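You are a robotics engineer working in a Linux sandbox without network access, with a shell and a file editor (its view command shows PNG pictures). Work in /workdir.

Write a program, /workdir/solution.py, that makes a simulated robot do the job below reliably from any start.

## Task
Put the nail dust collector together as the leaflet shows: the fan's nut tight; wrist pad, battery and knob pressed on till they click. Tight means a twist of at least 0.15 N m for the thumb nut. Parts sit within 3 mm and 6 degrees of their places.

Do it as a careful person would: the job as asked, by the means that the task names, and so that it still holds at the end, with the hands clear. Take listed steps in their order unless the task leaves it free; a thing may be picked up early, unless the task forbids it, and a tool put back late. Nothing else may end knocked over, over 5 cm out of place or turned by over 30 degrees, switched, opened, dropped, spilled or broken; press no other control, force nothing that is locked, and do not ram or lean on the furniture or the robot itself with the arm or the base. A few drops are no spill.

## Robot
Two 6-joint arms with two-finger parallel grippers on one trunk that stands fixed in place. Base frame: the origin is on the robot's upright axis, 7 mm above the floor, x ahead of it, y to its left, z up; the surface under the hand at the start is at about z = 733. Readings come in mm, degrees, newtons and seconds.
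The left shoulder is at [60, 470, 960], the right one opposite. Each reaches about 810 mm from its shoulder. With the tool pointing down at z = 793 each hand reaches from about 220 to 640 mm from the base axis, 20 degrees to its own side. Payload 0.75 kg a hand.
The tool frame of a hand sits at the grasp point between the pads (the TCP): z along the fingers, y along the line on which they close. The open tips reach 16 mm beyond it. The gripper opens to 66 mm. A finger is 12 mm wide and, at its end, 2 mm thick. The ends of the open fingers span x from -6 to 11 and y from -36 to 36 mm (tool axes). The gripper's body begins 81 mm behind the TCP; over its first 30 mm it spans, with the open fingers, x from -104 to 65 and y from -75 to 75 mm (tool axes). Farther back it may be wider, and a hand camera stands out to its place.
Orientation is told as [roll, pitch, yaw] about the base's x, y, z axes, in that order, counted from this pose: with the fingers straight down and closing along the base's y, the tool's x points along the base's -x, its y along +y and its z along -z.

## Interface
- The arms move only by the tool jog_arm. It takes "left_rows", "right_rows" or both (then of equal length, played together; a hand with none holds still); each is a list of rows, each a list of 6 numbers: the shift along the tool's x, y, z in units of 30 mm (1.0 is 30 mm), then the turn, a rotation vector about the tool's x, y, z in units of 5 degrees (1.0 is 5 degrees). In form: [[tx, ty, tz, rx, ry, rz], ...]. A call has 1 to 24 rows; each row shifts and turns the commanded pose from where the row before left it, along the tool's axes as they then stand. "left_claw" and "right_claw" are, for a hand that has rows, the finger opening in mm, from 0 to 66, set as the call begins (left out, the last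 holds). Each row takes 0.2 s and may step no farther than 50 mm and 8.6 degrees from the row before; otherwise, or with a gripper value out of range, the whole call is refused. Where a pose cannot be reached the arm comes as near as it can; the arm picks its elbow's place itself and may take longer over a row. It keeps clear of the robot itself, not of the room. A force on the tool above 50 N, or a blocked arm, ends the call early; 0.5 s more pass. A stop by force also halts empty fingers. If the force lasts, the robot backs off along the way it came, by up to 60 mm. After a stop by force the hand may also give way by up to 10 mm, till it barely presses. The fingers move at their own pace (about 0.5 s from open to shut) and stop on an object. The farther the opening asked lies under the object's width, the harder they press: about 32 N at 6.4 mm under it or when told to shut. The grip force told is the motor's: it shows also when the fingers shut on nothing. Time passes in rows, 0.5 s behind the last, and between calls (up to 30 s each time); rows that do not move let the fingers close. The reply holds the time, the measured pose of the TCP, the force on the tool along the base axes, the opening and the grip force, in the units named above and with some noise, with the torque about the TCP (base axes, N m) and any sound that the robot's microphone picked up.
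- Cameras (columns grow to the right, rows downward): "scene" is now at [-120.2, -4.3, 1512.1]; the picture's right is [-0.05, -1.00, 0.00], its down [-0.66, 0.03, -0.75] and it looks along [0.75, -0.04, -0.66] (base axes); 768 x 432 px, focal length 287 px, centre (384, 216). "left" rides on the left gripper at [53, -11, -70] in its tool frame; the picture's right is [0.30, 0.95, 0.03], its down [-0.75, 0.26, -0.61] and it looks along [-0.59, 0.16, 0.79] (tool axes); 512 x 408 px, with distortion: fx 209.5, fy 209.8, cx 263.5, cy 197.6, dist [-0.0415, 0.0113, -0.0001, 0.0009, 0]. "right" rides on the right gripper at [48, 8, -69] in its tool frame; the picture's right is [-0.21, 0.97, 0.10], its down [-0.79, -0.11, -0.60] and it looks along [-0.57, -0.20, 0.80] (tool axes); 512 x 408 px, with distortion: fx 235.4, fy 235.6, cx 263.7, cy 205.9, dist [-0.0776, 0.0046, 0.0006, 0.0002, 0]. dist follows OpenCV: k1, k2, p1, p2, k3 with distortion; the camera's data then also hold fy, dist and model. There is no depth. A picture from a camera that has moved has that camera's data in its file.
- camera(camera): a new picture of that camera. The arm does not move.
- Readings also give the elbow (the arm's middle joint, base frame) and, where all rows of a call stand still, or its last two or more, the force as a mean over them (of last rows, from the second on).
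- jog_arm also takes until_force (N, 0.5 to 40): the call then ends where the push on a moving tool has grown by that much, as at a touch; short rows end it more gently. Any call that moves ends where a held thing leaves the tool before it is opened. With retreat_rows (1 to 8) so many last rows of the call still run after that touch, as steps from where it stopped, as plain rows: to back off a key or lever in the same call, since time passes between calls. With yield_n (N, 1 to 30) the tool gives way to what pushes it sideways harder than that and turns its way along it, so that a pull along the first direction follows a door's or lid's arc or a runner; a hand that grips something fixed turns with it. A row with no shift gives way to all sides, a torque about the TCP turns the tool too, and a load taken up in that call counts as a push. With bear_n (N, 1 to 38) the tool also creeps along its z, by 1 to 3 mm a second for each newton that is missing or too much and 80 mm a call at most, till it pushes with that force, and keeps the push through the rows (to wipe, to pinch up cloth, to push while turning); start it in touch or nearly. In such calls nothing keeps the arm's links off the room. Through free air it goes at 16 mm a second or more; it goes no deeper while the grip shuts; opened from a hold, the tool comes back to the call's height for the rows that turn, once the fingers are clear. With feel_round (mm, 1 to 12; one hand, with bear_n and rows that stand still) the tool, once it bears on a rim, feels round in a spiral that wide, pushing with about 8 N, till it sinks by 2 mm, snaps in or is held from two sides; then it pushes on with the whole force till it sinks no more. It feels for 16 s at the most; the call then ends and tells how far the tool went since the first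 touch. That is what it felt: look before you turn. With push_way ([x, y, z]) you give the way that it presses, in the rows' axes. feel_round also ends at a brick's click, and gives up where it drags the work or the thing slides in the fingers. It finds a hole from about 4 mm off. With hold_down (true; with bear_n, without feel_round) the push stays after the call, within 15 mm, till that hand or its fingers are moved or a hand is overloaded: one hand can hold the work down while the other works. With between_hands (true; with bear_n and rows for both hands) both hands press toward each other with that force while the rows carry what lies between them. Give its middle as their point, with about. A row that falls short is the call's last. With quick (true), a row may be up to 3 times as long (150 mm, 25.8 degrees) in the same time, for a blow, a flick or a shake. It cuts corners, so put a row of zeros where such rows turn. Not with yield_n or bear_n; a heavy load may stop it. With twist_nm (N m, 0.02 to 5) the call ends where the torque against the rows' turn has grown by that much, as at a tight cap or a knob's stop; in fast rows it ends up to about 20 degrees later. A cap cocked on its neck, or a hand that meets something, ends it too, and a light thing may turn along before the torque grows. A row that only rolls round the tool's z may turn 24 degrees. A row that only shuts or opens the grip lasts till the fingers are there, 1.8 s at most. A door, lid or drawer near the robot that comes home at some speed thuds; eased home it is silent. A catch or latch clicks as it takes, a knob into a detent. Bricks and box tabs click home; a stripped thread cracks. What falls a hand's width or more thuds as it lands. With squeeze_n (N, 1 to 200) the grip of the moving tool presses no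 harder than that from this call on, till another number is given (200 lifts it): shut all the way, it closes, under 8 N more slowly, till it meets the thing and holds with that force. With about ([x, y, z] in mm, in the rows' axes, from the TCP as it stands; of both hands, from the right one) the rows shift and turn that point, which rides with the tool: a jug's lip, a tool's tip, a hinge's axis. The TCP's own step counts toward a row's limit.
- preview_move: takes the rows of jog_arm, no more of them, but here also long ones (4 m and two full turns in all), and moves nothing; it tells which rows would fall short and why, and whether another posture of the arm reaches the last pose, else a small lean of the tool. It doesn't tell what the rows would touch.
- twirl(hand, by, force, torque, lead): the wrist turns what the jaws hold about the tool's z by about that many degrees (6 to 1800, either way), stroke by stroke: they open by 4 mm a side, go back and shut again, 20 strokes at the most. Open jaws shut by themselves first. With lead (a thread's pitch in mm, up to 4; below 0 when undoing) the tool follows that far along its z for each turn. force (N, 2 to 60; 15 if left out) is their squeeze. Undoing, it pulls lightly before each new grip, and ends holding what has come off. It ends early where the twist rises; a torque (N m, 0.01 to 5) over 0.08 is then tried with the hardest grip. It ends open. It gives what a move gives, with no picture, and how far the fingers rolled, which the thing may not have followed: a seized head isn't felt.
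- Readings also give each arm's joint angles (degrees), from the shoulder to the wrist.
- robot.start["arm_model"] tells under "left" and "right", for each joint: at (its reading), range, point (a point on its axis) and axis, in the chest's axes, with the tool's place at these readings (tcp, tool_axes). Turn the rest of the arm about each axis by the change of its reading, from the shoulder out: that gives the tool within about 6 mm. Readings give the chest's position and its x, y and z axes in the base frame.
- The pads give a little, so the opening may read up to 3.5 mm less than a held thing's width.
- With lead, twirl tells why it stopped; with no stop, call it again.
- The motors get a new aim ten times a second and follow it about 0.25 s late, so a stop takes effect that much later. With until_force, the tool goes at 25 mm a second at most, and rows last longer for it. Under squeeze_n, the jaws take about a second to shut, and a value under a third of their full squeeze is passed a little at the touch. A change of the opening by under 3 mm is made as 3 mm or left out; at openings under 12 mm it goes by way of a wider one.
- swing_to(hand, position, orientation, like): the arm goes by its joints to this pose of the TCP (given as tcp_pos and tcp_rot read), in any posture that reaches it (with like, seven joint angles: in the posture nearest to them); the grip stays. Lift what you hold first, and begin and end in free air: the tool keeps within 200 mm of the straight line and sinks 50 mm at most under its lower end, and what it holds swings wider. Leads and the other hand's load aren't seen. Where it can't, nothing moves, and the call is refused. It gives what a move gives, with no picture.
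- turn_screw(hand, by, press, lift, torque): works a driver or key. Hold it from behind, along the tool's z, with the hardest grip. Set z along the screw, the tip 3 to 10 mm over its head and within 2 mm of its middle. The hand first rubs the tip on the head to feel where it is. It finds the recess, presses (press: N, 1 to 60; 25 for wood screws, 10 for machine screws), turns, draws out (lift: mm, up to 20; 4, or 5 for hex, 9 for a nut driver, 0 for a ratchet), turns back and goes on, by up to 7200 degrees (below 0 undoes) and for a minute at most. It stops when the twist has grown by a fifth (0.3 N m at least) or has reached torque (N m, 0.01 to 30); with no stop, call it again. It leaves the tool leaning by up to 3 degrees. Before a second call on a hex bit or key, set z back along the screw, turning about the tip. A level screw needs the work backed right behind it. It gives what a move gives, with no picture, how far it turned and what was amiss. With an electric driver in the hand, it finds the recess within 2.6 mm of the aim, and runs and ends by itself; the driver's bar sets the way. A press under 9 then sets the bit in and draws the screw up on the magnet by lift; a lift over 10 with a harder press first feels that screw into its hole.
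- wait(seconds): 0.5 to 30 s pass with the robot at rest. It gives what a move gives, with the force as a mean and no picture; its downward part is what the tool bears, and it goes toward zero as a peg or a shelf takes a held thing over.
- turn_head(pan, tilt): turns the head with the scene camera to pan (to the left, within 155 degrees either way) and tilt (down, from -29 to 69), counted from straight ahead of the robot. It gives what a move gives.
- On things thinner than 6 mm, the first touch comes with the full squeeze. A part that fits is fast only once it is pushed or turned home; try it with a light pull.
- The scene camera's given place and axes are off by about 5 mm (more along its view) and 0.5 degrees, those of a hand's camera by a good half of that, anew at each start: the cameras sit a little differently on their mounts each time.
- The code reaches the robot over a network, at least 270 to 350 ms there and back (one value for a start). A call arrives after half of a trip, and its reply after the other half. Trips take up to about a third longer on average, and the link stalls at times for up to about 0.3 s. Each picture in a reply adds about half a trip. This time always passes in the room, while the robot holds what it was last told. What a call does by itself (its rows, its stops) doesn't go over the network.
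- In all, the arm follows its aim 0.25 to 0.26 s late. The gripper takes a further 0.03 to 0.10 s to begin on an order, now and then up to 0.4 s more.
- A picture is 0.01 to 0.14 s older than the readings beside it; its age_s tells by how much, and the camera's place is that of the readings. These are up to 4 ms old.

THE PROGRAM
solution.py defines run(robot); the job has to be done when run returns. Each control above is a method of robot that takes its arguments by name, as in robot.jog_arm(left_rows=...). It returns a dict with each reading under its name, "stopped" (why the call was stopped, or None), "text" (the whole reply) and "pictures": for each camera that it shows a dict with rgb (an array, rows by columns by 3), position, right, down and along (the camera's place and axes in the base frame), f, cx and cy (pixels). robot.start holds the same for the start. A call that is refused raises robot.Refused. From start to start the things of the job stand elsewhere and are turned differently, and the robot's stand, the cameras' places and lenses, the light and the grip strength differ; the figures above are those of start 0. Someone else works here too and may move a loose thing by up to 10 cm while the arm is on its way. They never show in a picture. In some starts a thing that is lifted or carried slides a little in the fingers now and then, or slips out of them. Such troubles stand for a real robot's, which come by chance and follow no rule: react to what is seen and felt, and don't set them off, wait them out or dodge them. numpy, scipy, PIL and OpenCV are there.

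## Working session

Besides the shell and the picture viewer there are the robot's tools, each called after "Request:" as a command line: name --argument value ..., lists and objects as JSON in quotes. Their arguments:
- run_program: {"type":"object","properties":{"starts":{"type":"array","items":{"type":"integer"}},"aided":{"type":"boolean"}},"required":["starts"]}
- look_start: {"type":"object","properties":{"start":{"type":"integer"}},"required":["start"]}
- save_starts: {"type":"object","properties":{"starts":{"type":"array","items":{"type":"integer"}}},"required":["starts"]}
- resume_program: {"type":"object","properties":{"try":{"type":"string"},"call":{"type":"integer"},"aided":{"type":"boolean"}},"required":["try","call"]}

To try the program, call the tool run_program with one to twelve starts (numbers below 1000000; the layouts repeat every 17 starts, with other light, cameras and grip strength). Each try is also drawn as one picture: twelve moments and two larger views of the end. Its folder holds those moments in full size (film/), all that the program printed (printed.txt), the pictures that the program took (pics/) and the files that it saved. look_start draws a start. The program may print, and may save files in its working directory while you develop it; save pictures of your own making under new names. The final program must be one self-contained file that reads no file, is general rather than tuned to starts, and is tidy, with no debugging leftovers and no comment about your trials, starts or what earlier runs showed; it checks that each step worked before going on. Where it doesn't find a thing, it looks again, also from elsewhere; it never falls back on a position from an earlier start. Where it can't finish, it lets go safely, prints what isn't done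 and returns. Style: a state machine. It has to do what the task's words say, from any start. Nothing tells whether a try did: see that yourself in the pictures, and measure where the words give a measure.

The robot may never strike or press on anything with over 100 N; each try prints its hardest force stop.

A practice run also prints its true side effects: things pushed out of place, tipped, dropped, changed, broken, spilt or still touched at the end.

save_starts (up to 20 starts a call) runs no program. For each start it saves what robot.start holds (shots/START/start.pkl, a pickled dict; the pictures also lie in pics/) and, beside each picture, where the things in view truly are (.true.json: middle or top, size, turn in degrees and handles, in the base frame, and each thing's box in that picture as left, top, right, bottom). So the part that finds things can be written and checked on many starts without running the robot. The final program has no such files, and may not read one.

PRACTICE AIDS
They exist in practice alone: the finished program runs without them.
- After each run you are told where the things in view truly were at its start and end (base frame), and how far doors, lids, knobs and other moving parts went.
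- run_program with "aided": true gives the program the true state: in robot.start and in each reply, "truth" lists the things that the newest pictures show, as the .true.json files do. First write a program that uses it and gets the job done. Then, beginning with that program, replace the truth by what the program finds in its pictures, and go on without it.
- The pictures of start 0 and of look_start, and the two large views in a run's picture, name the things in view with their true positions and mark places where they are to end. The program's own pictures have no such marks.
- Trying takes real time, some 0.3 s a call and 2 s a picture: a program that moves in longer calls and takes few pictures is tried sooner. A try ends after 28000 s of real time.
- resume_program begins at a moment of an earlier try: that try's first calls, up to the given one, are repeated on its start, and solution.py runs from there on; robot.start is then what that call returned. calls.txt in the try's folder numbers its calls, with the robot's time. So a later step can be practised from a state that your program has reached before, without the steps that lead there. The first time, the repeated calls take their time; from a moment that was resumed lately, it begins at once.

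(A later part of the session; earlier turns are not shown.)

Request:
run_program --starts '[142,143,144,145,146,147,148,149,150,151,152,153]'

```text
start 142: the program ran to its end; ended at 1333 s after 529 calls; force stops 0; side effects: none; picture: runs/049_start142/film.png
truly, at the start (base frame, mm): dust collector base middle [449.0, -117.0, 770.0], turned -86.0 degrees; black fan rotor middle [574.0, 60.0, 759.0], turned -68.0 degrees; white fan duct middle [599.0, 241.0, 787.0], turned -68.0 degrees; teal carbon filter middle [292.0, -309.0, 756.0], turned 78.0 degrees; yellow pleated filter middle [355.0, -436.0, 758.0], turned 85.0 degrees; metal grille middle [527.0, -355.0, 758.0], turned 2.0 degrees; thumb nut middle [287.0, -28.0, 751.0], turned 42.0 degrees; pink wrist pad middle [497.0, -489.0, 765.0], turned 79.0 degrees; blue battery pack middle [412.0, 303.0, 761.0], turned -26.0 degrees; black speed knob middle [623.0, -409.0, 753.0], turned -129.0 degrees; filter board middle [436.0, -409.0, 753.0], turned -100.0 degrees; duct board middle [477.0, 174.0, 752.0], turned -91.0 degrees; leaflet middle [762.0, -124.0, 877.0], turned -90.0 degrees
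truly, at the end (base frame, mm): dust collector base middle [439.0, -117.0, 770.0], turned -85.0 degrees; white fan duct middle [435.0, -81.0, 798.0], turned -85.0 degrees; yellow pleated filter middle [447.0, -80.0, 824.0], turned 95.0 degrees; metal grille middle [447.0, -80.0, 839.0], turned 95.0 degrees; pink wrist pad middle [381.0, -86.0, 841.0], turned 95.0 degrees; blue battery pack middle [477.0, -177.0, 795.0], turned -85.0 degrees; black speed knob middle [411.0, -183.0, 792.0], turned -38.0 degrees; filter board middle [436.0, -409.0, 753.0], turned -100.0 degrees; duct board middle [476.0, 174.0, 752.0], turned -91.0 degrees
yellow filter: it is not where it was
battery: stopped in row 12 (left hand): the held thing left the tool; the commanded pose is now the measured one
The collector is assembled.

start 143: the program ran to its end; ended at 1483 s after 597 calls; force stops 0; side effects: none; picture: runs/049_start143/film.png
truly, at the start (base frame, mm): dust collector base middle [368.0, -100.0, 772.0], turned 108.0 degrees; black fan rotor middle [578.0, 143.0, 761.0], turned 144.0 degrees; white fan duct middle [488.0, 333.0, 789.0], turned 140.0 degrees; teal carbon filter middle [381.0, -331.0, 759.0], turned -166.0 degrees; yellow pleated filter middle [425.0, -467.0, 759.0], turned -77.0 degrees; metal grille middle [546.0, -218.0, 758.0], turned -69.0 degrees; thumb nut middle [378.0, 127.0, 758.0], turned 135.0 degrees; pink wrist pad middle [550.0, -299.0, 767.0], turned 161.0 degrees; blue battery pack middle [340.0, 182.0, 763.0], turned -31.0 degrees; black speed knob middle [667.0, -406.0, 754.0], turned -105.0 degrees; duct board middle [465.0, 215.0, 753.0], turned -89.0 degrees; filter board middle [486.0, -379.0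, 755.0], turned -76.0 degrees
truly, at the end (base frame, mm): dust collector base middle [312.0, -150.0, 772.0], turned 105.0 degrees; white fan duct middle [322.0, -186.0, 800.0], turned 106.0 degrees; yellow pleated filter middle [311.0, -189.0, 826.0], turned -75.0 degrees; metal grille middle [312.0, -188.0, 841.0], turned -75.0 degrees; pink wrist pad middle [375.0, -171.0, 842.0], turned -75.0 degrees; blue battery pack middle [263.0, -98.0, 796.0], turned -75.0 degrees; black speed knob middle [328.0, -80.0, 794.0], turned -102.0 degrees; filter board middle [486.0, -379.0, 755.0], turned -76.0 degrees; duct board middle [467.0, 216.0, 753.0], turned -89.0 degrees
duct: stopped in row 7 (left hand): the held thing left the tool; the commanded pose is now the measured one
pad: it does not go in
The collector is assembled.

start 144: the program ran to its end; ended at 1464 s after 591 calls; force stops 0; side effects: none; picture: runs/049_start144/film.png
truly, at the start (base frame, mm): dust collector base middle [458.0, -79.0, 757.0], turned -163.0 degrees; black fan rotor middle [546.0, 130.0, 746.0], turned -13.0 degrees; white fan duct middle [642.0, 305.0, 773.0], turned -51.0 degrees; teal carbon filter middle [418.0, -465.0, 744.0], turned -166.0 degrees; yellow pleated filter middle [392.0, -347.0, 744.0], turned 111.0 degrees; metal grille middle [561.0, -332.0, 744.0], turned -5.0 degrees; thumb nut middle [337.0, 128.0, 737.0], turned -88.0 degrees; pink wrist pad middle [617.0, -205.0, 747.0], turned 14.0 degrees; blue battery pack middle [459.0, 320.0, 747.0], turned -155.0 degrees; black speed knob middle [695.0, -477.0, 740.0], turned 166.0 degrees; duct board middle [505.0, 177.0, 738.0], turned -91.0 degrees; filter board middle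 [489.0, -397.0, 740.0], turned -81.0 degrees
truly, at the end (base frame, mm): dust collector base middle [350.0, -94.0, 757.0], turned -175.0 degrees; white fan duct middle [387.0, -91.0, 786.0], turned -175.0 degrees; yellow pleated filter middle [388.0, -102.0, 812.0], turned -175.0 degrees; metal grille middle [389.0, -101.0, 828.0], turned 5.0 degrees; pink wrist pad middle [383.0, -35.0, 829.0], turned 5.0 degrees; blue battery pack middle [288.0, -134.0, 783.0], turned 4.0 degrees; black speed knob middle [283.0, -65.0, 779.0], turned -114.0 degrees; filter board middle [489.0, -397.0, 740.0], turned -81.0 degrees
The collector is assembled.

start 145: the program ran to its end; ended at 1351 s after 530 calls; force stops 0; side effects: none; picture: runs/049_start145/film.png
truly, at the start (base frame, mm): dust collector base middle [370.0, 97.0, 768.0], turned -119.0 degrees; black fan rotor middle [439.0, 290.0, 757.0], turned -79.0 degrees; white fan duct middle [501.0, 506.0, 784.0], turned 54.0 degrees; teal carbon filter middle [342.0, -139.0, 755.0], turned 87.0 degrees; yellow pleated filter middle [356.0, -309.0, 755.0], turned -39.0 degrees; metal grille middle [474.0, -150.0, 755.0], turned -177.0 degrees; thumb nut middle [463.0, -304.0, 753.0], turned 118.0 degrees; pink wrist pad middle [556.0, -283.0, 763.0], turned 70.0 degrees; blue battery pack middle [275.0, 398.0, 759.0], turned -30.0 degrees; black speed knob middle [262.0, 329.0, 756.0], turned 156.0 degrees; duct board middle [375.0, 386.0, 748.0], turned -90.0 degrees; filter board middle [413.0, -205.0, 750.0], turned -86.0 degrees; leaflet middle [690.0, 127.0, 874.0], turned -81.0 degrees; teal towel middle [679.0, 548.0, 770.0], its own corners [[650.0, 674.0, 742.0], [693.0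, 537.0, 742.0], [787.0, 469.0, 742.0], [653.0, 609.0, 806.0]], 17% lying open
truly, at the end (base frame, mm): dust collector base middle [362.0, 114.0, 768.0], turned -112.0 degrees; white fan duct middle [377.0, 150.0, 798.0], turned -112.0 degrees; teal carbon filter middle [387.0, 145.0, 809.0], turned 68.0 degrees; yellow pleated filter middle [387.0, 145.0, 825.0], turned -112.0 degrees; metal grille middle [387.0, 145.0, 840.0], turned -112.0 degrees; pink wrist pad middle [323.0, 172.0, 842.0], turned 68.0 degrees; blue battery pack middle [369.0, 40.0, 794.0], turned -111.0 degrees; black speed knob middle [305.0, 66.0, 791.0], turned -151.0 degrees; duct board middle [375.0, 386.0, 748.0], turned -90.0 degrees; filter board middle [413.0, -205.0, 750.0], turned -86.0 degrees
knob: it is not where it was
The collector is assembled.

start 146: the program ran to its end; ended at 2166 s after 869 calls; force stops 1, the hardest at 50 N; side effects: none; picture: runs/049_start146/film.png
truly, at the start (base frame, mm): dust collector base middle [500.0, -65.0, 765.0], turned 86.0 degrees; black fan rotor middle [572.0, 149.0, 754.0], turned 71.0 degrees; white fan duct middle [561.0, 340.0, 783.0], turned 131.0 degrees; teal carbon filter middle [468.0, -423.0, 752.0], turned 8.0 degrees; yellow pleated filter middle [387.0, -298.0, 752.0], turned 102.0 degrees; metal grille middle [569.0, -249.0, 752.0], turned 10.0 degrees; thumb nut middle [475.0, 138.0, 751.0], turned -101.0 degrees; pink wrist pad middle [678.0, -404.0, 760.0], turned -68.0 degrees; blue battery pack middle [400.0, 267.0, 756.0], turned -83.0 degrees; black speed knob middle [594.0, -420.0, 753.0], turned -51.0 degrees; duct board middle [517.0, 215.0, 746.0], turned -88.0 degrees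; filter board middle [522.0, -336.0, 748.0], turned -78.0 degrees
truly, at the end (base frame, mm): dust collector base middle [490.0, -72.0, 765.0], turned 83.0 degrees; white fan duct middle [486.0, -110.0, 794.0], turned 83.0 degrees; yellow pleated filter middle [474.0, -109.0, 820.0], turned 83.0 degrees; metal grille middle [474.0, -109.0, 836.0], turned 83.0 degrees; pink wrist pad middle [541.0, -117.0, 837.0], turned 83.0 degrees; blue battery pack middle [463.0, -5.0, 791.0], turned -97.0 degrees; black speed knob middle [531.0, -12.0, 787.0], turned 90.0 degrees; filter board middle [515.0, -337.0, 748.0], turned -79.0 degrees; duct board middle [518.0, 217.0, 746.0], turned -88.0 degrees
battery: it cannot be seated as it is held
battery: it does not click
battery: it does not click
battery: it does not click
battery: stopped in row 5 (right hand): the force on the tool passed its limit at 50 N (the readings are from after the stop); the commanded pose is now the measured one
battery: it does not click
battery: it does not click
battery: it does not click
The collector is assembled.

start 147: the program ran to its end; ended at 1651 s after 646 calls; force stops 0; side effects: none; picture: runs/049_start147/film.png
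truly, at the start (base frame, mm): dust collector base middle [438.0, -77.0, 765.0], turned -174.0 degrees; black fan rotor middle [591.0, 138.0, 754.0], turned -125.0 degrees; white fan duct middle [630.0, 324.0, 782.0], turned -26.0 degrees; teal carbon filter middle [468.0, -247.0, 752.0], turned -16.0 degrees; yellow pleated filter middle [426.0, -400.0, 752.0], turned 92.0 degrees; metal grille middle [658.0, -201.0, 749.0], turned 110.0 degrees; thumb nut middle [373.0, 52.0, 745.0], turned 108.0 degrees; pink wrist pad middle [560.0, -413.0, 760.0], turned -6.0 degrees; blue battery pack middle [406.0, 237.0, 756.0], turned -126.0 degrees; black speed knob middle [710.0, -404.0, 747.0], turned 18.0 degrees; filter board middle [530.0, -370.0, 748.0], turned -97.0 degrees; duct board middle [513.0, 237.0, 746.0], turned -102.0 degrees
truly, at the end (base frame, mm): dust collector base middle [425.0, -86.0, 765.0], turned 179.0 degrees; white fan duct middle [463.0, -87.0, 793.0], turned 179.0 degrees; yellow pleated filter middle [463.0, -99.0, 820.0], turned 179.0 degrees; metal grille middle [463.0, -98.0, 835.0], turned 179.0 degrees; pink wrist pad middle [464.0, -32.0, 836.0], turned -1.0 degrees; blue battery pack middle [360.0, -120.0, 790.0], turned -1.0 degrees; black speed knob middle [361.0, -51.0, 787.0], turned 20.0 degrees; filter board middle [530.0, -370.0, 748.0], turned -97.0 degrees; duct board middle [513.0, 237.0, 746.0], turned -102.0 degrees
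nut: it cannot be seated as it is held
pad: it is not where it was
battery: it does not click
The collector is assembled.

start 148: the program ran to its end; ended at 1419 s after 550 calls; force stops 0; side effects: none; picture: runs/049_start148/film.png
truly, at the start (base frame, mm): dust collector base middle [546.0, -40.0, 770.0], turned -85.0 degrees; black fan rotor middle [639.0, 132.0, 759.0], turned 35.0 degrees; white fan duct middle [642.0, 371.0, 788.0], turned -41.0 degrees; teal carbon filter middle [367.0, -254.0, 757.0], turned 66.0 degrees; yellow pleated filter middle [411.0, -455.0, 757.0], turned -175.0 degrees; metal grille middle [569.0, -263.0, 757.0], turned -21.0 degrees; thumb nut middle [378.0, -19.0, 750.0], turned -64.0 degrees; pink wrist pad middle [588.0, -436.0, 765.0], turned -104.0 degrees; blue battery pack middle [505.0, 327.0, 761.0], turned 91.0 degrees; black speed knob middle [731.0, -353.0, 752.0], turned -31.0 degrees; duct board middle [551.0, 234.0, 751.0], turned -90.0 degrees; filter board middle [523.0, -363.0, 753.0], turned -83.0 degrees
truly, at the end (base frame, mm): dust collector base middle [375.0, -62.0, 770.0], turned -49.0 degrees; white fan duct middle [350.0, -34.0, 799.0], turned -49.0 degrees; yellow pleated filter middle [359.0, -27.0, 826.0], turned -49.0 degrees; metal grille middle [358.0, -26.0, 842.0], turned -49.0 degrees; pink wrist pad middle [307.0, -71.0, 843.0], turned -49.0 degrees; blue battery pack middle [444.0, -89.0, 796.0], turned -50.0 degrees; black speed knob middle [392.0, -134.0, 792.0], turned 55.0 degrees; filter board middle [523.0, -363.0, 753.0], turned -83.0 degrees; duct board middle [551.0, 234.0, 751.0], turned -90.0 degrees
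The collector is assembled.

start 149: the program ran to its end; ended at 1579 s after 601 calls; force stops 0; side effects: none; picture: runs/049_start149/film.png
truly, at the start (base frame, mm): dust collector base middle [416.0, -9.0, 769.0], turned 179.0 degrees; black fan rotor middle [539.0, 185.0, 758.0], turned 82.0 degrees; white fan duct middle [462.0, 372.0, 787.0], turned -76.0 degrees; teal carbon filter middle [387.0, -208.0, 756.0], turned 84.0 degrees; yellow pleated filter middle [401.0, -375.0, 756.0], turned 89.0 degrees; metal grille middle [529.0, -226.0, 756.0], turned 96.0 degrees; thumb nut middle [267.0, 64.0, 749.0], turned -80.0 degrees; pink wrist pad middle [520.0, -387.0, 765.0], turned -139.0 degrees; blue battery pack middle [309.0, 350.0, 760.0], turned 123.0 degrees; black speed knob middle [607.0, -313.0, 755.0], turned 115.0 degrees; filter board middle [453.0, -291.0, 751.0], turned -88.0 degrees; duct board middle [408.0, 269.0, 749.0], turned -86.0 degrees; leaflet middle [713.0, -16.0, 875.0], turned -86.0 degrees
truly, at the end (base frame, mm): dust collector base middle [325.0, -14.0, 769.0], turned 167.0 degrees; white fan duct middle [363.0, -24.0, 799.0], turned 167.0 degrees; yellow pleated filter middle [360.0, -36.0, 827.0], turned 167.0 degrees; metal grille middle [361.0, -35.0, 843.0], turned 167.0 degrees; pink wrist pad middle [376.0, 33.0, 844.0], turned 167.0 degrees; blue battery pack middle [251.0, -33.0, 795.0], turned 168.0 degrees; black speed knob middle [268.0, 35.0, 792.0], turned -92.0 degrees; duct board middle [408.0, 269.0, 749.0], turned -86.0 degrees; filter board middle [452.0, -291.0, 751.0], turned -88.0 degrees
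knob: it cannot be seated as it is held
The collector is assembled.

start 150: the program ran to its end; ended at 1595 s after 616 calls; force stops 0; side effects: none; picture: runs/049_start150/film.png
truly, at the start (base frame, mm): dust collector base middle [457.0, -75.0, 769.0], turned -79.0 degrees; black fan rotor middle [522.0, 126.0, 758.0], turned -4.0 degrees; white fan duct middle [481.0, 379.0, 785.0], turned 25.0 degrees; teal carbon filter middle [357.0, -456.0, 756.0], turned -86.0 degrees; yellow pleated filter middle [506.0, -281.0, 756.0], turned 174.0 degrees; metal grille middle [342.0, -308.0, 756.0], turned 107.0 degrees; thumb nut middle [309.0, 56.0, 749.0], turned -80.0 degrees; pink wrist pad middle [526.0, -458.0, 766.0], turned 92.0 degrees; blue battery pack middle [405.0, 207.0, 760.0], turned -177.0 degrees; black speed knob middle [483.0, -465.0, 757.0], turned 173.0 degrees; duct board middle [460.0, 204.0, 750.0], turned -85.0 degrees; filter board middle [424.0, -396.0, 752.0], turned -88.0 degrees; leaflet middle [737.0, -158.0, 875.0], turned -95.0 degrees
truly, at the end (base frame, mm): dust collector base middle [350.0, -98.0, 769.0], turned -72.0 degrees; white fan duct middle [338.0, -62.0, 798.0], turned -72.0 degrees; yellow pleated filter middle [348.0, -60.0, 825.0], turned -72.0 degrees; metal grille middle [349.0, -59.0, 840.0], turned 108.0 degrees; pink wrist pad middle [284.0, -80.0, 842.0], turned 108.0 degrees; blue battery pack middle [403.0, -149.0, 794.0], turned -73.0 degrees; black speed knob middle [337.0, -171.0, 791.0], turned -95.0 degrees; filter board middle [424.0, -396.0, 752.0], turned -88.0 degrees; duct board middle [460.0, 204.0, 750.0], turned -85.0 degrees
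teal filter: stopped in row 1 (right hand): the held thing left the tool; the commanded pose is now the measured one
teal filter: it is not in the fingers
The collector is assembled.

start 151: the program ran to its end; ended at 1587 s after 615 calls; force stops 0; side effects: none; picture: runs/049_start151/film.png
truly, at the start (base frame, mm): dust collector base middle [458.0, -110.0, 762.0], turned -177.0 degrees; black fan rotor middle [457.0, 124.0, 751.0], turned -11.0 degrees; white fan duct middle [498.0, 362.0, 778.0], turned 75.0 degrees; teal carbon filter middle [480.0, -308.0, 749.0], turned -173.0 degrees; yellow pleated filter middle [375.0, -500.0, 749.0], turned -20.0 degrees; metal grille middle [297.0, -367.0, 749.0], turned -93.0 degrees; thumb nut middle [374.0, 65.0, 742.0], turned -171.0 degrees; pink wrist pad middle [542.0, -442.0, 759.0], turned 97.0 degrees; blue battery pack middle [327.0, 288.0, 753.0], turned 33.0 degrees; black speed knob middle [464.0, -503.0, 750.0], turned -168.0 degrees; duct board middle [430.0, 214.0, 743.0], turned -90.0 degrees; filter board middle [436.0, -390.0, 745.0], turned -83.0 degrees
truly, at the end (base frame, mm): dust collector base middle [350.0, -96.0, 762.0], turned 163.0 degrees; white fan duct middle [386.0, -107.0, 791.0], turned 163.0 degrees; yellow pleated filter middle [383.0, -118.0, 817.0], turned -17.0 degrees; metal grille middle [383.0, -117.0, 832.0], turned -17.0 degrees; pink wrist pad middle [403.0, -54.0, 833.0], turned 163.0 degrees; blue battery pack middle [278.0, -110.0, 788.0], turned -17.0 degrees; black speed knob middle [300.0, -45.0, 784.0], turned -65.0 degrees; filter board middle [438.0, -390.0, 745.0], turned -83.0 degrees; duct board middle [430.0, 214.0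, 743.0], turned -90.0 degrees
nut: stopped in row 14 (left hand): the held thing left the tool; the commanded pose is now the measured one
yellow filter: stopped in row 23 (right hand): the held thing left the tool; the commanded pose is now the measured one
knob: it cannot be seated as it is held
The collector is assembled.

start 152: the program ran to its end; ended at 1341 s after 544 calls; force stops 0; side effects: none; picture: runs/049_start152/film.png
truly, at the start (base frame, mm): dust collector base middle [420.0, -72.0, 765.0], turned 175.0 degrees; black fan rotor middle [573.0, 52.0, 754.0], turned 19.0 degrees; white fan duct middle [610.0, 270.0, 781.0], turned -59.0 degrees; teal carbon filter middle [341.0, -311.0, 752.0], turned -162.0 degrees; yellow pleated filter middle [488.0, -329.0, 752.0], turned 81.0 degrees; metal grille middle [344.0, -465.0, 752.0], turned 163.0 degrees; thumb nut middle [442.0, -438.0, 751.0], turned -119.0 degrees; pink wrist pad middle [517.0, -460.0, 762.0], turned 90.0 degrees; blue battery pack middle [391.0, 185.0, 756.0], turned 0.0 degrees; black speed knob middle [369.0, 54.0, 753.0], turned -31.0 degrees; filter board middle [418.0, -397.0, 748.0], turned -90.0 degrees; duct board middle [479.0, 168.0, 746.0], turned -96.0 degrees; leaflet middle [754.0, -101.0, 872.0], turned -95.0 degrees
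truly, at the end (base frame, mm): dust collector base middle [417.0, -77.0, 765.0], turned 169.0 degrees; white fan duct middle [453.0, -84.0, 793.0], turned 170.0 degrees; yellow pleated filter middle [451.0, -96.0, 820.0], turned 170.0 degrees; metal grille middle [452.0, -95.0, 835.0], turned 169.0 degrees; pink wrist pad middle [463.0, -30.0, 836.0], turned -10.0 degrees; blue battery pack middle [348.0, -99.0, 790.0], turned -12.0 degrees; black speed knob middle [360.0, -32.0, 787.0], turned -57.0 degrees; filter board middle [418.0, -397.0, 748.0], turned -90.0 degrees
yellow filter: stopped in row 11 (right hand): the held thing left the tool; the commanded pose is now the measured one
The collector is assembled.

start 153: the program ran to its end; ended at 1896 s after 720 calls; force stops 0; side effects: none; picture: runs/049_start153/film.png
truly, at the start (base frame, mm): dust collector base middle [526.0, 29.0, 759.0], turned -167.0 degrees; black fan rotor middle [584.0, 184.0, 748.0], turned -47.0 degrees; white fan duct middle [508.0, 365.0, 777.0], turned 47.0 degrees; teal carbon filter middle [477.0, -334.0, 746.0], turned 8.0 degrees; yellow pleated filter middle [435.0, -205.0, 746.0], turned 104.0 degrees; metal grille middle [615.0, -144.0, 746.0], turned 116.0 degrees; thumb nut middle [403.0, 164.0, 739.0], turned -66.0 degrees; pink wrist pad middle [628.0, -288.0, 756.0], turned -76.0 degrees; blue battery pack middle [389.0, 451.0, 750.0], turned -170.0 degrees; black speed knob middle [690.0, -239.0, 741.0], turned -60.0 degrees; duct board middle [498.0, 330.0, 740.0], turned -103.0 degrees; filter board middle [514.0, -249.0, 742.0], turned -76.0 degrees; teal towel middle [789.0, 508.0, 761.0], its own corners [[759.0, 634.0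, 734.0], [803.0, 497.0, 734.0], [896.0, 429.0, 734.0], [762.0, 569.0, 798.0]], 17% lying open
truly, at the end (base frame, mm): dust collector base middle [393.0, 89.0, 759.0], turned -174.0 degrees; white fan duct middle [431.0, 92.0, 788.0], turned -174.0 degrees; yellow pleated filter middle [431.0, 81.0, 815.0], turned 6.0 degrees; metal grille middle [432.0, 81.0, 830.0], turned -174.0 degrees; pink wrist pad middle [425.0, 149.0, 832.0], turned 6.0 degrees; blue battery pack middle [332.0, 48.0, 785.0], turned -173.0 degrees; black speed knob middle [324.0, 116.0, 782.0], turned -43.0 degrees; duct board middle [498.0, 330.0, 740.0], turned -103.0 degrees; filter board middle [515.0, -249.0, 742.0], turned -76.0 degrees
teal filter: stopped in row 9 (right hand): the held thing left the tool; the commanded pose is now the measured one
grille: stopped in row 10 (right hand): the held thing left the tool; the commanded pose is now the measured one
battery: stopped in row 12 (left hand): the held thing left the tool; the commanded pose is now the measured one
The collector is assembled.
```

```bash
cd /workdir && ls runs | tail -15 && ls runs/049_start146 && cat runs/049_start146/printed.txt && cmp solution.py dev/final_049.py && echo same
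```

```text
048_start139
048_start140
048_start141
049_start142
049_start143
049_start144
049_start145
049_start146
049_start147
049_start148
049_start149
049_start150
049_start151
049_start152
049_start153
calls.txt
film
film.png
pics
printed.txt
solution.py
battery: it cannot be seated as it is held
battery: it does not click
battery: it does not click
battery: it does not click
battery: stopped in row 5 (right hand): the force on the tool passed its limit at 50 N (the readings are from after the stop); the commanded pose is now the measured one
battery: it does not click
battery: it does not click
battery: it does not click
The collector is assembled.
same
```

```bash
cd /workdir && wc -l runs/049_start146/calls.txt && grep -n -i -E "click|stop" runs/049_start146/calls.txt | cut -c1-260 | tail -60
```

```text
869 runs/049_start146/calls.txt
```

```bash
cd /workdir && sed -n 1,5p runs/049_start146/calls.txt | cut -c1-300; ls runs/049_start146/pics | wc -l; ls runs/049_start146/film; grep -n "does not click" -n src/*.py; wc -l src/*.py
```

```text
1 1.5 s swing_to
2 3.5 s swing_to
3 4.9 s turn_head
4 5.2 s camera
5 17.4 s jog_arm
382
00_0s.png
01_108s.png
02_329s.png
03_645s.png
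04_831s.png
05_1012s.png
06_1386s.png
07_1545s.png
08_1732s.png
09_1868s.png
10_2129s.png
11_2166s.png
src/i_job.py:780:            raise Setback('it does not click')
   131 src/a_geometry.py
   106 src/b_outline.py
   248 src/c_parts.py
   262 src/d_vision.py
   174 src/e_calibration.py
   197 src/f_arm.py
   235 src/g_bench.py
   328 src/h_planner.py
   828 src/i_job.py
  2509 total
```

View /workdir/runs/049_start146/film.png

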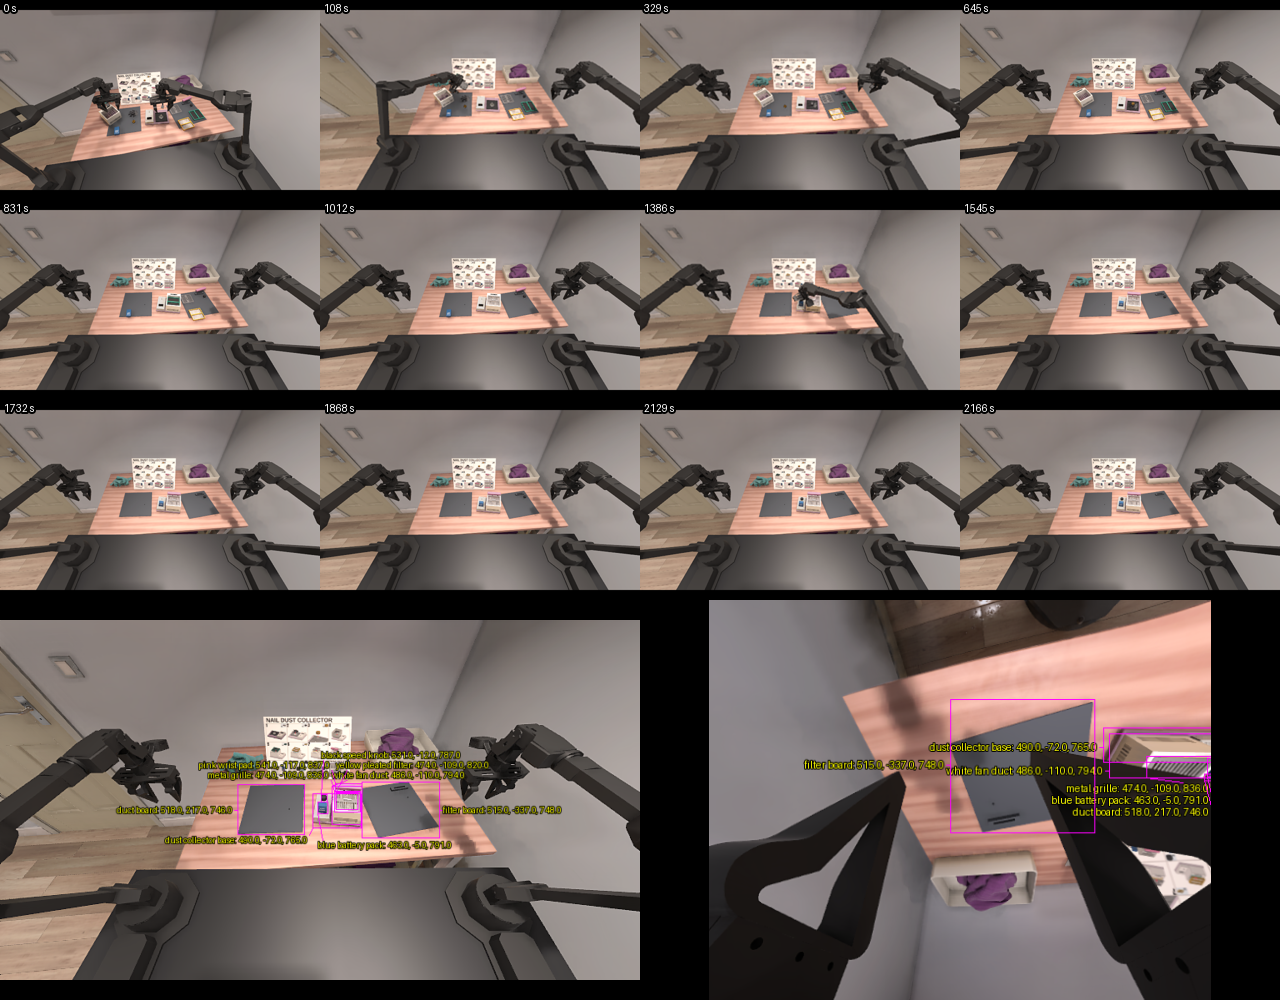

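```bash
cd /workdir && sed -n 640,828p src/i_job.py
```

```text
        self.arm.slide(-max(2, self.bench.depth(self.arm.tool, self.load(), self.name)) * UP, 5)
        self.release()
        return self.choose

    def align(self):
        """Carries the part to where the camera sees most of the collector, and measures both."""
        arm, goal, (shape, screens) = self.arm, self.seat_tool(), self.sight('base')

        def worth(tool):
            load, way = (self.part.shape, tool @ inverse(self.held.pose)), between(goal, tool)
            count = arm.edges_in_view(arm.solve(tool), arm.opening, shape, self.bench.poses['base'], screens + [load])
            near_edge = max(min(goal[0, 3], 320) - tool[0, 3], 0)
            return min(count, 300) / (300 + length(way[:3]) + 10 * length(way[3:]) + 4 * near_edge)

        offsets = np.vstack([np.zeros(3), ring(8) * 50, ring(8) * 100, ring(8) * 170]) + self.part.entry * UP
        tools = np.array([shift(*offset + height * UP) @ goal @ turn(*goal[2, :3] * yaw)
                          for offset, height, yaw in itertools.product(offsets, (40, 75, 140), (0, -35, 35, -80, 80, -130, 130))])
        tools = tools[(leeway(arm.solve(tools)) > 0) & (self.bench.clearance(tools, self.load(), self.name) > 18)]
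        if not len(tools):
            raise Setback('no place to look from')
        self.travel(arm.solve(sorted(tools, key=worth, reverse=True)[min(2 * self.tries - 2, len(tools) - 1)]))
        note('  view', (arm.tool - goal)[:3, 3], length(between(goal, arm.tool)[3:]))  #DEV
        self.look()
        self.measure_hold()
        self.track_collector(self.part.host)
        return self.insert

    def insert(self):
        """Takes the part into its guide and down to its seat."""
        arm, part = self.arm, self.part
        self.travel(arm.solve(shift(z=part.entry + 35) @ self.seat_tool()))
        arm.glide([arm.solve(shift(z=part.entry + 24) @ self.seat_tool())], 5)
        self.look(1)
        self.measure_hold()
        self.track_collector(part.host)
        arm.clicked = False
        if part.foot:
            self.lean_in()
        else:
            self.feel_in()
        note('  entered', self.off_seat(), arm.force, true_rel(self.name))  #DEV
        self.sink(max(part.entry - 8, 0))
        note('  sunk', self.off_seat(), true_rel(self.name))  #DEV
        if self.on_rim():
            raise Setback('it does not go in')
        if part.entry > 15:
            self.sink(0)
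        most, spare = PUSHES[part.hold]
        arm.push(PINCH[:3, 3], most, self.off_seat()[2] - spare)
        if part.hold == 'click' and arm.clicked:
            self.fastened[self.name] += 1
        note('  in', self.off_seat(), true_rel(self.name))  #DEV
        self.release()
        return self.check

    def check(self):
        """Sees how the part sits, from a second side if the first view gives cause for doubt."""
        name, part, bench = self.name, self.part, self.bench
        bench.fitted += [name] * (name not in bench.fitted)
        bench.checked, high = [other for other in bench.checked if name not in (other, PARTS[other].host)], None
        for sideways in (50, -50):
            point = place(bench.poses['base'], (20, 0, 70)) if name == 'duct' else self.middle(name)
            if not self.face(point, 110, sideways, 35 if part.hold in FASTENINGS else 20, showing=(name, part.host)):
                continue
            self.track_collector(part.host)
            match = best_fit(part.shape, self.planner.seatings(name), self.pictures[0], GUIDED, self.screens(name))
            bench.poses[name] = match.pose
            off = self.off_seat()
            note('check', match.share, match.count, off, true_rel(name)); keep(self.pictures[0].pose, {name: match.pose})  #DEV
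            if match.share - self.pictures[0].discord(part.shape, match.pose, self.screens(name)) < 0.4 or not self.in_guide():
                continue
            if part.hold in FASTENINGS and not self.fastened[name]:
                return self.fasten
            if self.is_down():
                bench.poses[name] = match.pose @ inverse(nudge(off)) @ nudge(off * (1, 1, 0, 0, 0, 1))
                bench.checked, self.before = list(bench.fitted), None
                self.to_do.remove(name)
                return self.calibrate_overview
            high = match.pose
        if high is not None:
            bench.poses[name] = high
            return self.fasten
        bench.fitted.remove(name)
        raise Setback('it is not on its seat')

    def fasten(self):
        if self.part.hold != 'screw':
            return self.press
        return self.tighten if self.planner.nut_turners(self.bench.poses['base']) else self.shove

    def tighten(self):
        """Winds the nut down stroke by stroke, and twists it tight while pressing the collector onto the table."""
        self.use(self.planner.nut_turners(self.bench.poses['base'])[0])
        arm, bench = self.arm, self.bench
        stands = shift(*FAN, 44.3 + TIP) @ np.array([turn(z=yaw) @ turn(y=180) @ shift(-1.7) for yaw in range(0, 360, 5)])
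        stand = stands[np.abs(arm.solve(bench.poses['base'] @ stands)[:, 5] + 160).argmin()]
        self.travel(arm.solve(shift(z=45) @ bench.poses['base'] @ stand), 50)
        stops, tight = 0, False
        for _ in range(16):
            self.look()
            self.track_collector('base')
            guesses = [bench.poses['base'] @ shift(*FAN, z) for z in (42, 45, 48)]
            match = best_fit(SHAPES['nut'], guesses, self.pictures[0], THREADED)
            bench.poses['nut'] = match.pose
            note('nut at', match.share, self.off_seat()[:3]); keep(self.pictures[0].pose, {'nut': match.pose})  #DEV
            if match.share < 0.2:
                raise Setback('it is not on the shaft')
            stand = stands[np.abs(arm.solve(bench.poses['base'] @ stands)[:, 5] + 160).argmin()]
            goal = bench.poses['base'] @ stand
            arm.settle(goal, place(goal, (0, 0, TIP)), (0.9, 1.4, 2, 10))
            arm.grip(0)
            if not 20 < arm.opening / self.calibration.scale < 28:
                raise Setback('the fingers are not on it')
            if stops < (1 if self.off_seat()[2] < 2 else 3):
                stops = 0 if arm.roll(165, 15, twist_nm=0.1) else stops + 1
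            else:
                arm.strain(7, (0, 0, TIP))
                note('strained', arm.force, between(goal, arm.tool)[:3])  #DEV
                stops, tight = 0, not arm.roll(arm.aim[5] + 46, 2, twist_nm=0.26)
                arm.relax()
            note(between(goal, arm.tool)[:3], true_rel('nut'), true('base') and true('base')['yaw'])  #DEV
            arm.grip(50)
            if tight:
                self.fastened['nut'] += 1
                arm.slide(50 * UP)
                return self.choose
            arm.roll(-160)
        raise Setback('it does not get tight')

    def press(self):
        """Pushes on the part, or on its higher end, with the shut fingertips, harder and harder, till it clicks or is down."""
        pose, clicks, height = self.bench.poses[self.name], self.part.hold == 'click', self.off_seat()[2]
        top = place(pose, (0 if clicks else np.clip(800 * pose[2, 0], -30, 30), 0, self.part.shape.cloud()[:, 2].max()))
        arm, goal = self.planner.presser(self.name, top)
        self.use(arm)
        self.travel(arm.solve(shift(z=30) @ goal), 0)
        arm.clicked = False
        arm.descend(goal, top, (1, 2, 3, 10), 5, 0)
        arm.push(place(inverse(goal), top), 31 + 5 * min(self.rounds[len(self.to_do)], 3))
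        if clicks and not (arm.clicked or self.fastened[self.name] or height < 1.5):
            raise Setback('it does not click')
        self.fastened[self.name] += int(clicks or height < 5)
        arm.slide(40 * UP)
        return self.choose

    def recover(self):
        """Gets the hand clear, and goes on with what it holds or else afresh."""
        self.arm.relax()
        if self.kept:
            self.step_back()
        arm = self.arm
        if self.held and (self.name == 'base' or not self.gripping()):
            pose, self.held = arm.tool @ inverse(self.held.pose), None
            self.last_seen[self.name] = shift(z=-self.bench.depth(pose, self.part.shape.cloud(), self.name)) @ pose
        if not self.held and arm.opening > 2:
            arm.grip(arm.opening + 15)
        if arm.tool[2, 3] < 200:
            arm.slide(50 * UP, 5)
        if not self.held:
            return self.choose
        if self.tries < 8:
            self.travel(self.lifted_at)
            self.look_over_table()
            self.bench.follow_collector()
        return self.carry

    def give_up(self):
        """Puts down what is held and takes the hands away, as far as that can be done."""
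        troubles = contextlib.suppress(Setback, self.robot.Refused, LookupError, ValueError)
        with troubles:
            if self.kept:
                self.step_back()
            if self.held:
                self.let_go()
        self.held = self.kept = None
        for arm in self.arms:
            self.arm = arm
            with troubles:
                arm.grip(arm.opening + 15)
                self.park()
        return self.report

    def report(self):
        print('Not done: ' + ', '.join(dict.fromkeys(self.to_do)) if self.to_do else 'The collector is assembled.')


def run(robot):
    job = Job(robot)
    job.run(job.survey)
```

```bash
cd /workdir && sed -n 1,260p src/i_job.py
```

```text
# ---------------------------------------------------------------- the job

# Views of the base from which an arm is calibrated: distance, roll, least tilt, cant and finger opening.
CALIBRATION_VIEWS = ((210, 0, 0, 0, 66), (140, -80, 0, 15, 66), (120, -160, 20, 0, 50), (130, -30, 40, -15, 40),
                     (140, 80, 0, -15, 50), (120, 160, 40, 10, 66), (90, 40, 0, 0, 66))
# How far a pose may be off, along and about x, y and z.
LYING, STANDING = (6, 6, 4, 4, 4, 8), (4, 4, 0.2, 0.05, 0.05, 2)
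HELD, SLIPPED = (1, 1, 1, 0.25, 0.25, 0.5), (4, 2, 4, 4, 4, 5)
GUIDED, THREADED = (1.5, 1.5, 5, 3, 3, 5), (1, 1, 4, 0.1, 0.1, 0.1)
FASTENINGS = ('screw', 'click')
# By the way that a part is fastened: how hard it may be pushed while held, and down to what height over its seat.
PUSHES = {None: (21, 1.5), 'friction': (21, -1.5), 'screw': (0, 0), 'click': (31, -4)}


def levelled(pose):
    """The pose set flat on the table, unless it is clearly tilted."""
    return shift(*pose[:2, 3]) @ turn(z=bearing(pose[:, 0])) if arccos(pose[2, 2]) < 1.5 else pose


def print_evidence(pose, picture):
    """Above zero if the battery's print shows where this pose has it, below zero if it is missing, and zero if out of view."""
    side = np.sign(place(inverse(pose), picture.eye)[1])
    patch = place(pose, lattice((-12, 11.4 * side, 42), (12, 11.4 * side, 60), 0.8)).reshape(31, -1, 3)
    if unit(picture.eye - patch.mean((0, 1))) @ pose[:3, 1] * side < 0.25 or not picture.shows(picture.pixels(patch)).all():
        return 0.0
    return np.abs(np.diff(log_colour(picture.colours(picture.pixels(patch)))[..., 0], axis=0)).mean() - 0.045


def bore_evidence(pose, picture):
    """The same for the bore in the knob's underside."""
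    patch = picture.pixels(place(pose, [ring(32) * radius for radius in (0.7, 1.5, 2.3, 3, 7)]))
    if unit(pose[:3, 3] - picture.eye) @ pose[:3, 2] < 0.25 or not picture.shows(patch).all():
        return 0.0
    brightness = log_colour(picture.colours(patch)).mean(2)
    note('bore', float(np.percentile(brightness[-1], 4) - np.percentile(brightness[:-1], 15)))  #DEV
    return np.percentile(brightness[-1], 4) - np.percentile(brightness[:-1], 15) - 0.14


def oriented(name, pose, expected, picture):
    """Settles which end is the top, for the parts whose ends have the same outline."""
    if name not in SMALL_PARTS:
        return pose
    reverse = pose @ shift(z=SHAPES[name].cloud()[:, 2].max()) @ turn(y=180)
    if name == 'nut':
        return reverse if pose[2, 2] < -0.4 else pose
    evidence = print_evidence if name == 'battery' else bore_evidence
    return max((pose, reverse), key=lambda option: (evidence(option, picture), option[:3, 2] @ expected[:3, 2]))


class Job:
    """Each state is a method that returns the next one. A Setback leads to recover."""

    def __init__(self, robot):
        self.robot = robot
        self.calibration = Calibration(robot.start)
        self.arms = [Arm(robot, side, self.calibration) for side in SHOULDERS]
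        self.arms[1].other, self.arms[0].other = self.arms
        self.bench = Bench()
        self.planner = Planner(self.arms, self.bench)
        self.to_do = list(PARTS)[1:] + ['grille']  # the loose grille is checked again after all the pressing
        self.fastened = Counter()  # how often each part has been felt or heard to be fast
        self.arm, self.name = self.arms[0], 'base'  # the working arm, and the part that it deals with
        self.held = self.kept = None  # the grasps of the working hand and of the other one
        self.plan = self.stops = self.stop = self.lifted_at = None
        self.rounds, self.setbacks, self.tries = Counter(), Counter(), 0
        self.picks, self.misses = [], defaultdict(list)  # where the tool has grasped, and where in vain for each part
        self.pictures, self.last_seen = [], {}
        self.scene_errors, self.scene_error = [], np.zeros(2)
        self.before = None  # the overview from before the part was last touched

    def run(self, state):
        while state:
            note('==', state.__name__, self.name, self.arm.side); snapshot(self, state)  #DEV
            try:
                state = state()
            except (Setback, self.robot.Refused, LookupError, ValueError) as setback:
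                print(f'{self.name}: {setback}')
                note('SETBACK', setback, '' if isinstance(setback, (Setback, self.robot.Refused)) else 'CRASH ' + traceback.format_exc())  #DEV
                self.setbacks[self.name] += 1
                state = self.recover if self.setbacks[self.name] < 20 else self.give_up

    # ---- moving about

    @property
    def part(self):
        return PARTS[self.name]

    def middle(self, name):
        return SHAPES[name].middle(self.bench.poses[name])

    def load(self):
        """Points round the hand and what it holds."""
        return np.vstack([hand_cloud(self.arm.opening), place(inverse(self.held.pose), self.part.shape.cloud())])

    def travel(self, joints, opening=None):
        arm = self.arm
        if not arm.aim_known:
            arm.swing(np.clip(arm.joints + (0, -3, 0, 0, 3, 0), *JOINT_RANGE))
        if self.held:
            arm.glide(self.planner.path(arm, joints, self.load(), self.name), 22)
        else:
            arm.glide(self.planner.path(arm, joints, hand_cloud(max(arm.opening, opening or 0))), 32, opening)

    def use(self, arm):
        """Only one arm is out over the table at a time."""
        if arm is not self.arm:
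            self.park()
            self.arm, self.pictures = arm, []

    def park(self):
        if np.abs(self.arm.joints - self.arm.home).max() > 3:
            self.travel(self.arm.home, 66)

    def release(self):
        self.last_seen[self.name] = self.arm.tool @ inverse(self.held.pose)
        opening, self.held = self.planner.opening(self.name, self.held, self.arm.tool, LEAVING), None
        self.arm.grip(opening)
        self.arm.slide(25 * UP - 25 * self.arm.tool[:3, 2], 12)

    def swap_hands(self):
        """Goes on with the other arm, while this one stays where it is."""
        self.bench.shapes['hand'], self.bench.poses['hand'] = hand_shape(self.arm.opening), self.arm.tool
        self.arm, self.held, self.kept, self.pictures = self.arms[self.arm is self.arms[0]], self.kept, self.held, []

    def step_back(self):
        """Leaves the part to the other hand, and goes on with that."""
        self.arm.grip(self.arm.opening + 25)
        self.held = None
        self.arm.slide(-50 * self.arm.tool[:3, 2])
        self.park()
        self.swap_hands()
        del self.bench.poses['hand']

    # ---- looking

    def look_over_table(self):
        shot = self.robot.camera(camera='scene')['pictures']['scene']
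        self.bench.overview = Picture(shot, shift(*-self.scene_error) @ self.calibration.to_work(shot_pose(shot)))

    def look(self, keeping=0):
        """Takes a picture with the working hand, and keeps so many of the earlier ones."""
        self.pictures = (self.pictures + [self.arm.look()])[-1 - keeping:]
        return self.pictures[-1]

    def face(self, point, distance, sideways, slant, keeping=0, showing=()):
        """Takes a picture of the point, and if possible of the named things; tells whether a hand had a place to take it from.

        The place varies with each setback, so that a misleading view does not come up again."""
        def total(option):
            cost, joints, arm = option
            counts = [arm.edges_in_view(joints, 66, SHAPES[name], self.bench.poses[name], self.screens(name)) for name in showing]
            return cost + 2 * (arm is not self.arm) + sum(200 / (count + 20) for count in counts)

        sideways *= (-1) ** self.setbacks[self.name]
        distance += 15 * (self.setbacks[self.name] % 3)
        for farther in (0, 40, 90):
            options = [(*view, arm) for arm in self.arms
                       for view in self.planner.viewpoints(arm, point, distance + farther, sideways, slant)[:40]]
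            if options:
                _, joints, arm = min(options, key=total)
                self.use(arm)
                self.travel(joints, 66)
                self.look(keeping)
                return True
        return False

    def search_views(self):
        """Groups of views in which the part may show, the likeliest first, and whether it may have tumbled there."""
        name, bench, shape = self.name, self.bench, self.part.shape
        known = [shape.middle(poses[name]) for poses in (bench.poses, self.last_seen) if name in poses]
        changes = bench.changes(self.before or bench.overview, [arm.tool for arm in self.arms])
        changes.sort(key=lambda point: length(point - known[-1]) if known else 0)
        likely = changes[:3] + known[::-1]
        likely = [point for i, point in enumerate(likely) if all(length(point - other) > 35 for other in likely[:i])]
        if not self.setbacks[name]:
            yield known[:1], 95, 35, 15, False
        yield likely, 105, 35, 5, True
        yield likely, 105, -35, 35, True
        yield [shape.middle(pose) for pose in bench.candidates(name, bench.others(name, *BOARDS))[1:5]], 95, 35, 15, False
        yield lattice((320, -450, 10), (640, 450, 10), 180), 130, -35, 15, False

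    def sightings(self, size):
        """Matches for the part, each with the arm that saw it and its picture; of each group of views, the best come first."""
        for points, distance, sideways, slant, tumbled in self.search_views():
            found = []
            for point in points:
                match = self.face(point, distance + size, sideways, slant) and self.recognise(self.name, point, LYING, tumbled)
                if match:
                    doubt = sum(length((match.pose - tool)[:3, 3]) < size + 20 for tool in self.misses[self.name])
                    found.append((match.share - 0.08 * doubt, match.pose, self.arm, self.pictures))
                    if found[-1][0] > 0.78:
                        break
            yield from (sighting for share, *sighting in sorted(found, key=lambda item: -item[0]) if share > 0.45)

    def screens(self, *names):
        """What may hide the named things: the rest of the collector and the other hand."""
        return self.bench.others(*names, *self.bench.poses.keys() - {'hand', *self.bench.fitted})

    def sight(self, name):
        """The edges by which the thing is known, and what may hide them."""
        return self.bench.look_of(name), self.screens(*self.bench.fitted if name == 'base' else [name])

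    def recognise(self, name, near, slack=LYING, tumbled=False):
        """The best match for the part within a hand's length of a point, if it is good enough."""
        def judged(match):
            one_sided = max(picture.one_sidedness(shape, match.pose, screens) - 0.6, 0)
            return match._replace(share=match.share - 2 * picture.discord(shape, match.pose, screens) - one_sided)

        (shape, screens), picture, rests = self.sight(name), self.pictures[-1], PARTS[name].rests
        guesses = [poses[name] for poses in (self.bench.poses, self.last_seen) if name in poses]
        for rest in rests:
            found = search(picture, shape, lying(name, rest), near, 130, 12)
            found = [pose for _, pose in sorted(found, key=lambda item: picture.discord(shape, item[1], screens) - item[0])[:5]]
            guesses += found
            guesses += [found[0] @ inverse(rest.pose) @ turn(z=yaw) @ rest.pose for yaw in range(90, int(rest.period), 90)]
        best = best_fit(shape, guesses, picture, slack, screens, 0.02)
        if tumbled and judged(best).share * best.count < 0.75 * len(shape.seen_from(best.pose, picture.eye)[0]):
            top = self.bench.look_of('base').cloud()[:, 2].max() * (length((near - self.middle('base'))[:2]) < 200)
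            heights = np.arange(10, top + np.ptp(shape.cloud(), 0).max() / 2 + 10, 22)
            guesses = [search_tumbled(picture, shape, rests, near, heights, screens).pose] + self.planner.seatings(name)
            others = [best_fit(shape, [guess], picture, slack, screens, 0.02) for guess in guesses]
            best = max([best] + others, key=lambda match: merit(judged(match)))
        best = judged(best)._replace(pose=oriented(name, best.pose, self.last_seen.get(name, best.pose), picture))
        whole = max(len(shape.seen_from(pose, picture.eye)[0]) for pose in (best.pose, shift(*best.pose[:3, 3]) @ rests[0].pose))
        note('recognise', name, best.share, best.count, whole, between(np.eye(4), best.pose), 'moved', length(best.pose[:2, 3] - near[:2]), tumbled); keep(picture.pose, {name: best.pose})  #DEV
        plausible = name == 'base' or self.bench.bears(name, best.pose)
        return best if plausible and best.share > 0.52 and best.count > min(0.45 * whole, 60 if name == 'base' else 110) else None

    def reconsider(self, name):
        """Takes the pose that the newest picture shows by itself, if that fits all the pictures clearly better.

        About as well is enough if it lies more like the part was last seen, or if the known one has just failed."""
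        def agreement(pose):
            matches = [fit(shape, pose, [picture], LYING, screens=screens) for picture in self.pictures]
            return np.mean([match.share * (match.count > 25) for match in matches])

        (shape, screens), known = self.sight(name), self.bench.poses[name]
        other = agreement(known) < 0.8 and self.recognise(name, self.middle(name))
        note('reconsider', agreement(known), other and agreement(other.pose))  #DEV
        if other:
            favoured = (other.pose - known)[:3, 2] @ self.last_seen.get(name, known)[:3, 2] > 0.3 or len(self.misses[name]) % 2
            if agreement(other.pose) > agreement(known) + (-0.04 if favoured else 0.05):
                self.bench.move(name, other.pose)

    def track(self, name, slack, may_hide=True):
        """Refines a known pose; tells whether the newest picture still shows the thing near it."""
        (shape, screens), pose, picture = self.sight(name), self.bench.poses[name], self.pictures[-1]
        match = fit(shape, pose, [picture], slack, (6, 4, 3, 2, 2), screens)
        first = match.share  #DEV
        if match.count < 25:
            note('track', name, 'hidden', match.count)  #DEV
            return may_hide and (len(self.pictures) > 1 or match.share > 0.7)
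        if match.count > min(75, len(shape.seen_from(pose, picture.eye)[0]) / 2):
            match = best_fit(shape, [pose, match.pose], picture, slack, screens)
            if match.share < 0.75:
                offsets = np.vstack([ring(4) * 6, ring(8) * 13])
                guesses = [shift(*offset) @ pose @ turn(z=yaw) for offset in offsets for yaw in (-4, 4)]
                other = best_fit(shape, guesses, picture, slack, screens)
```

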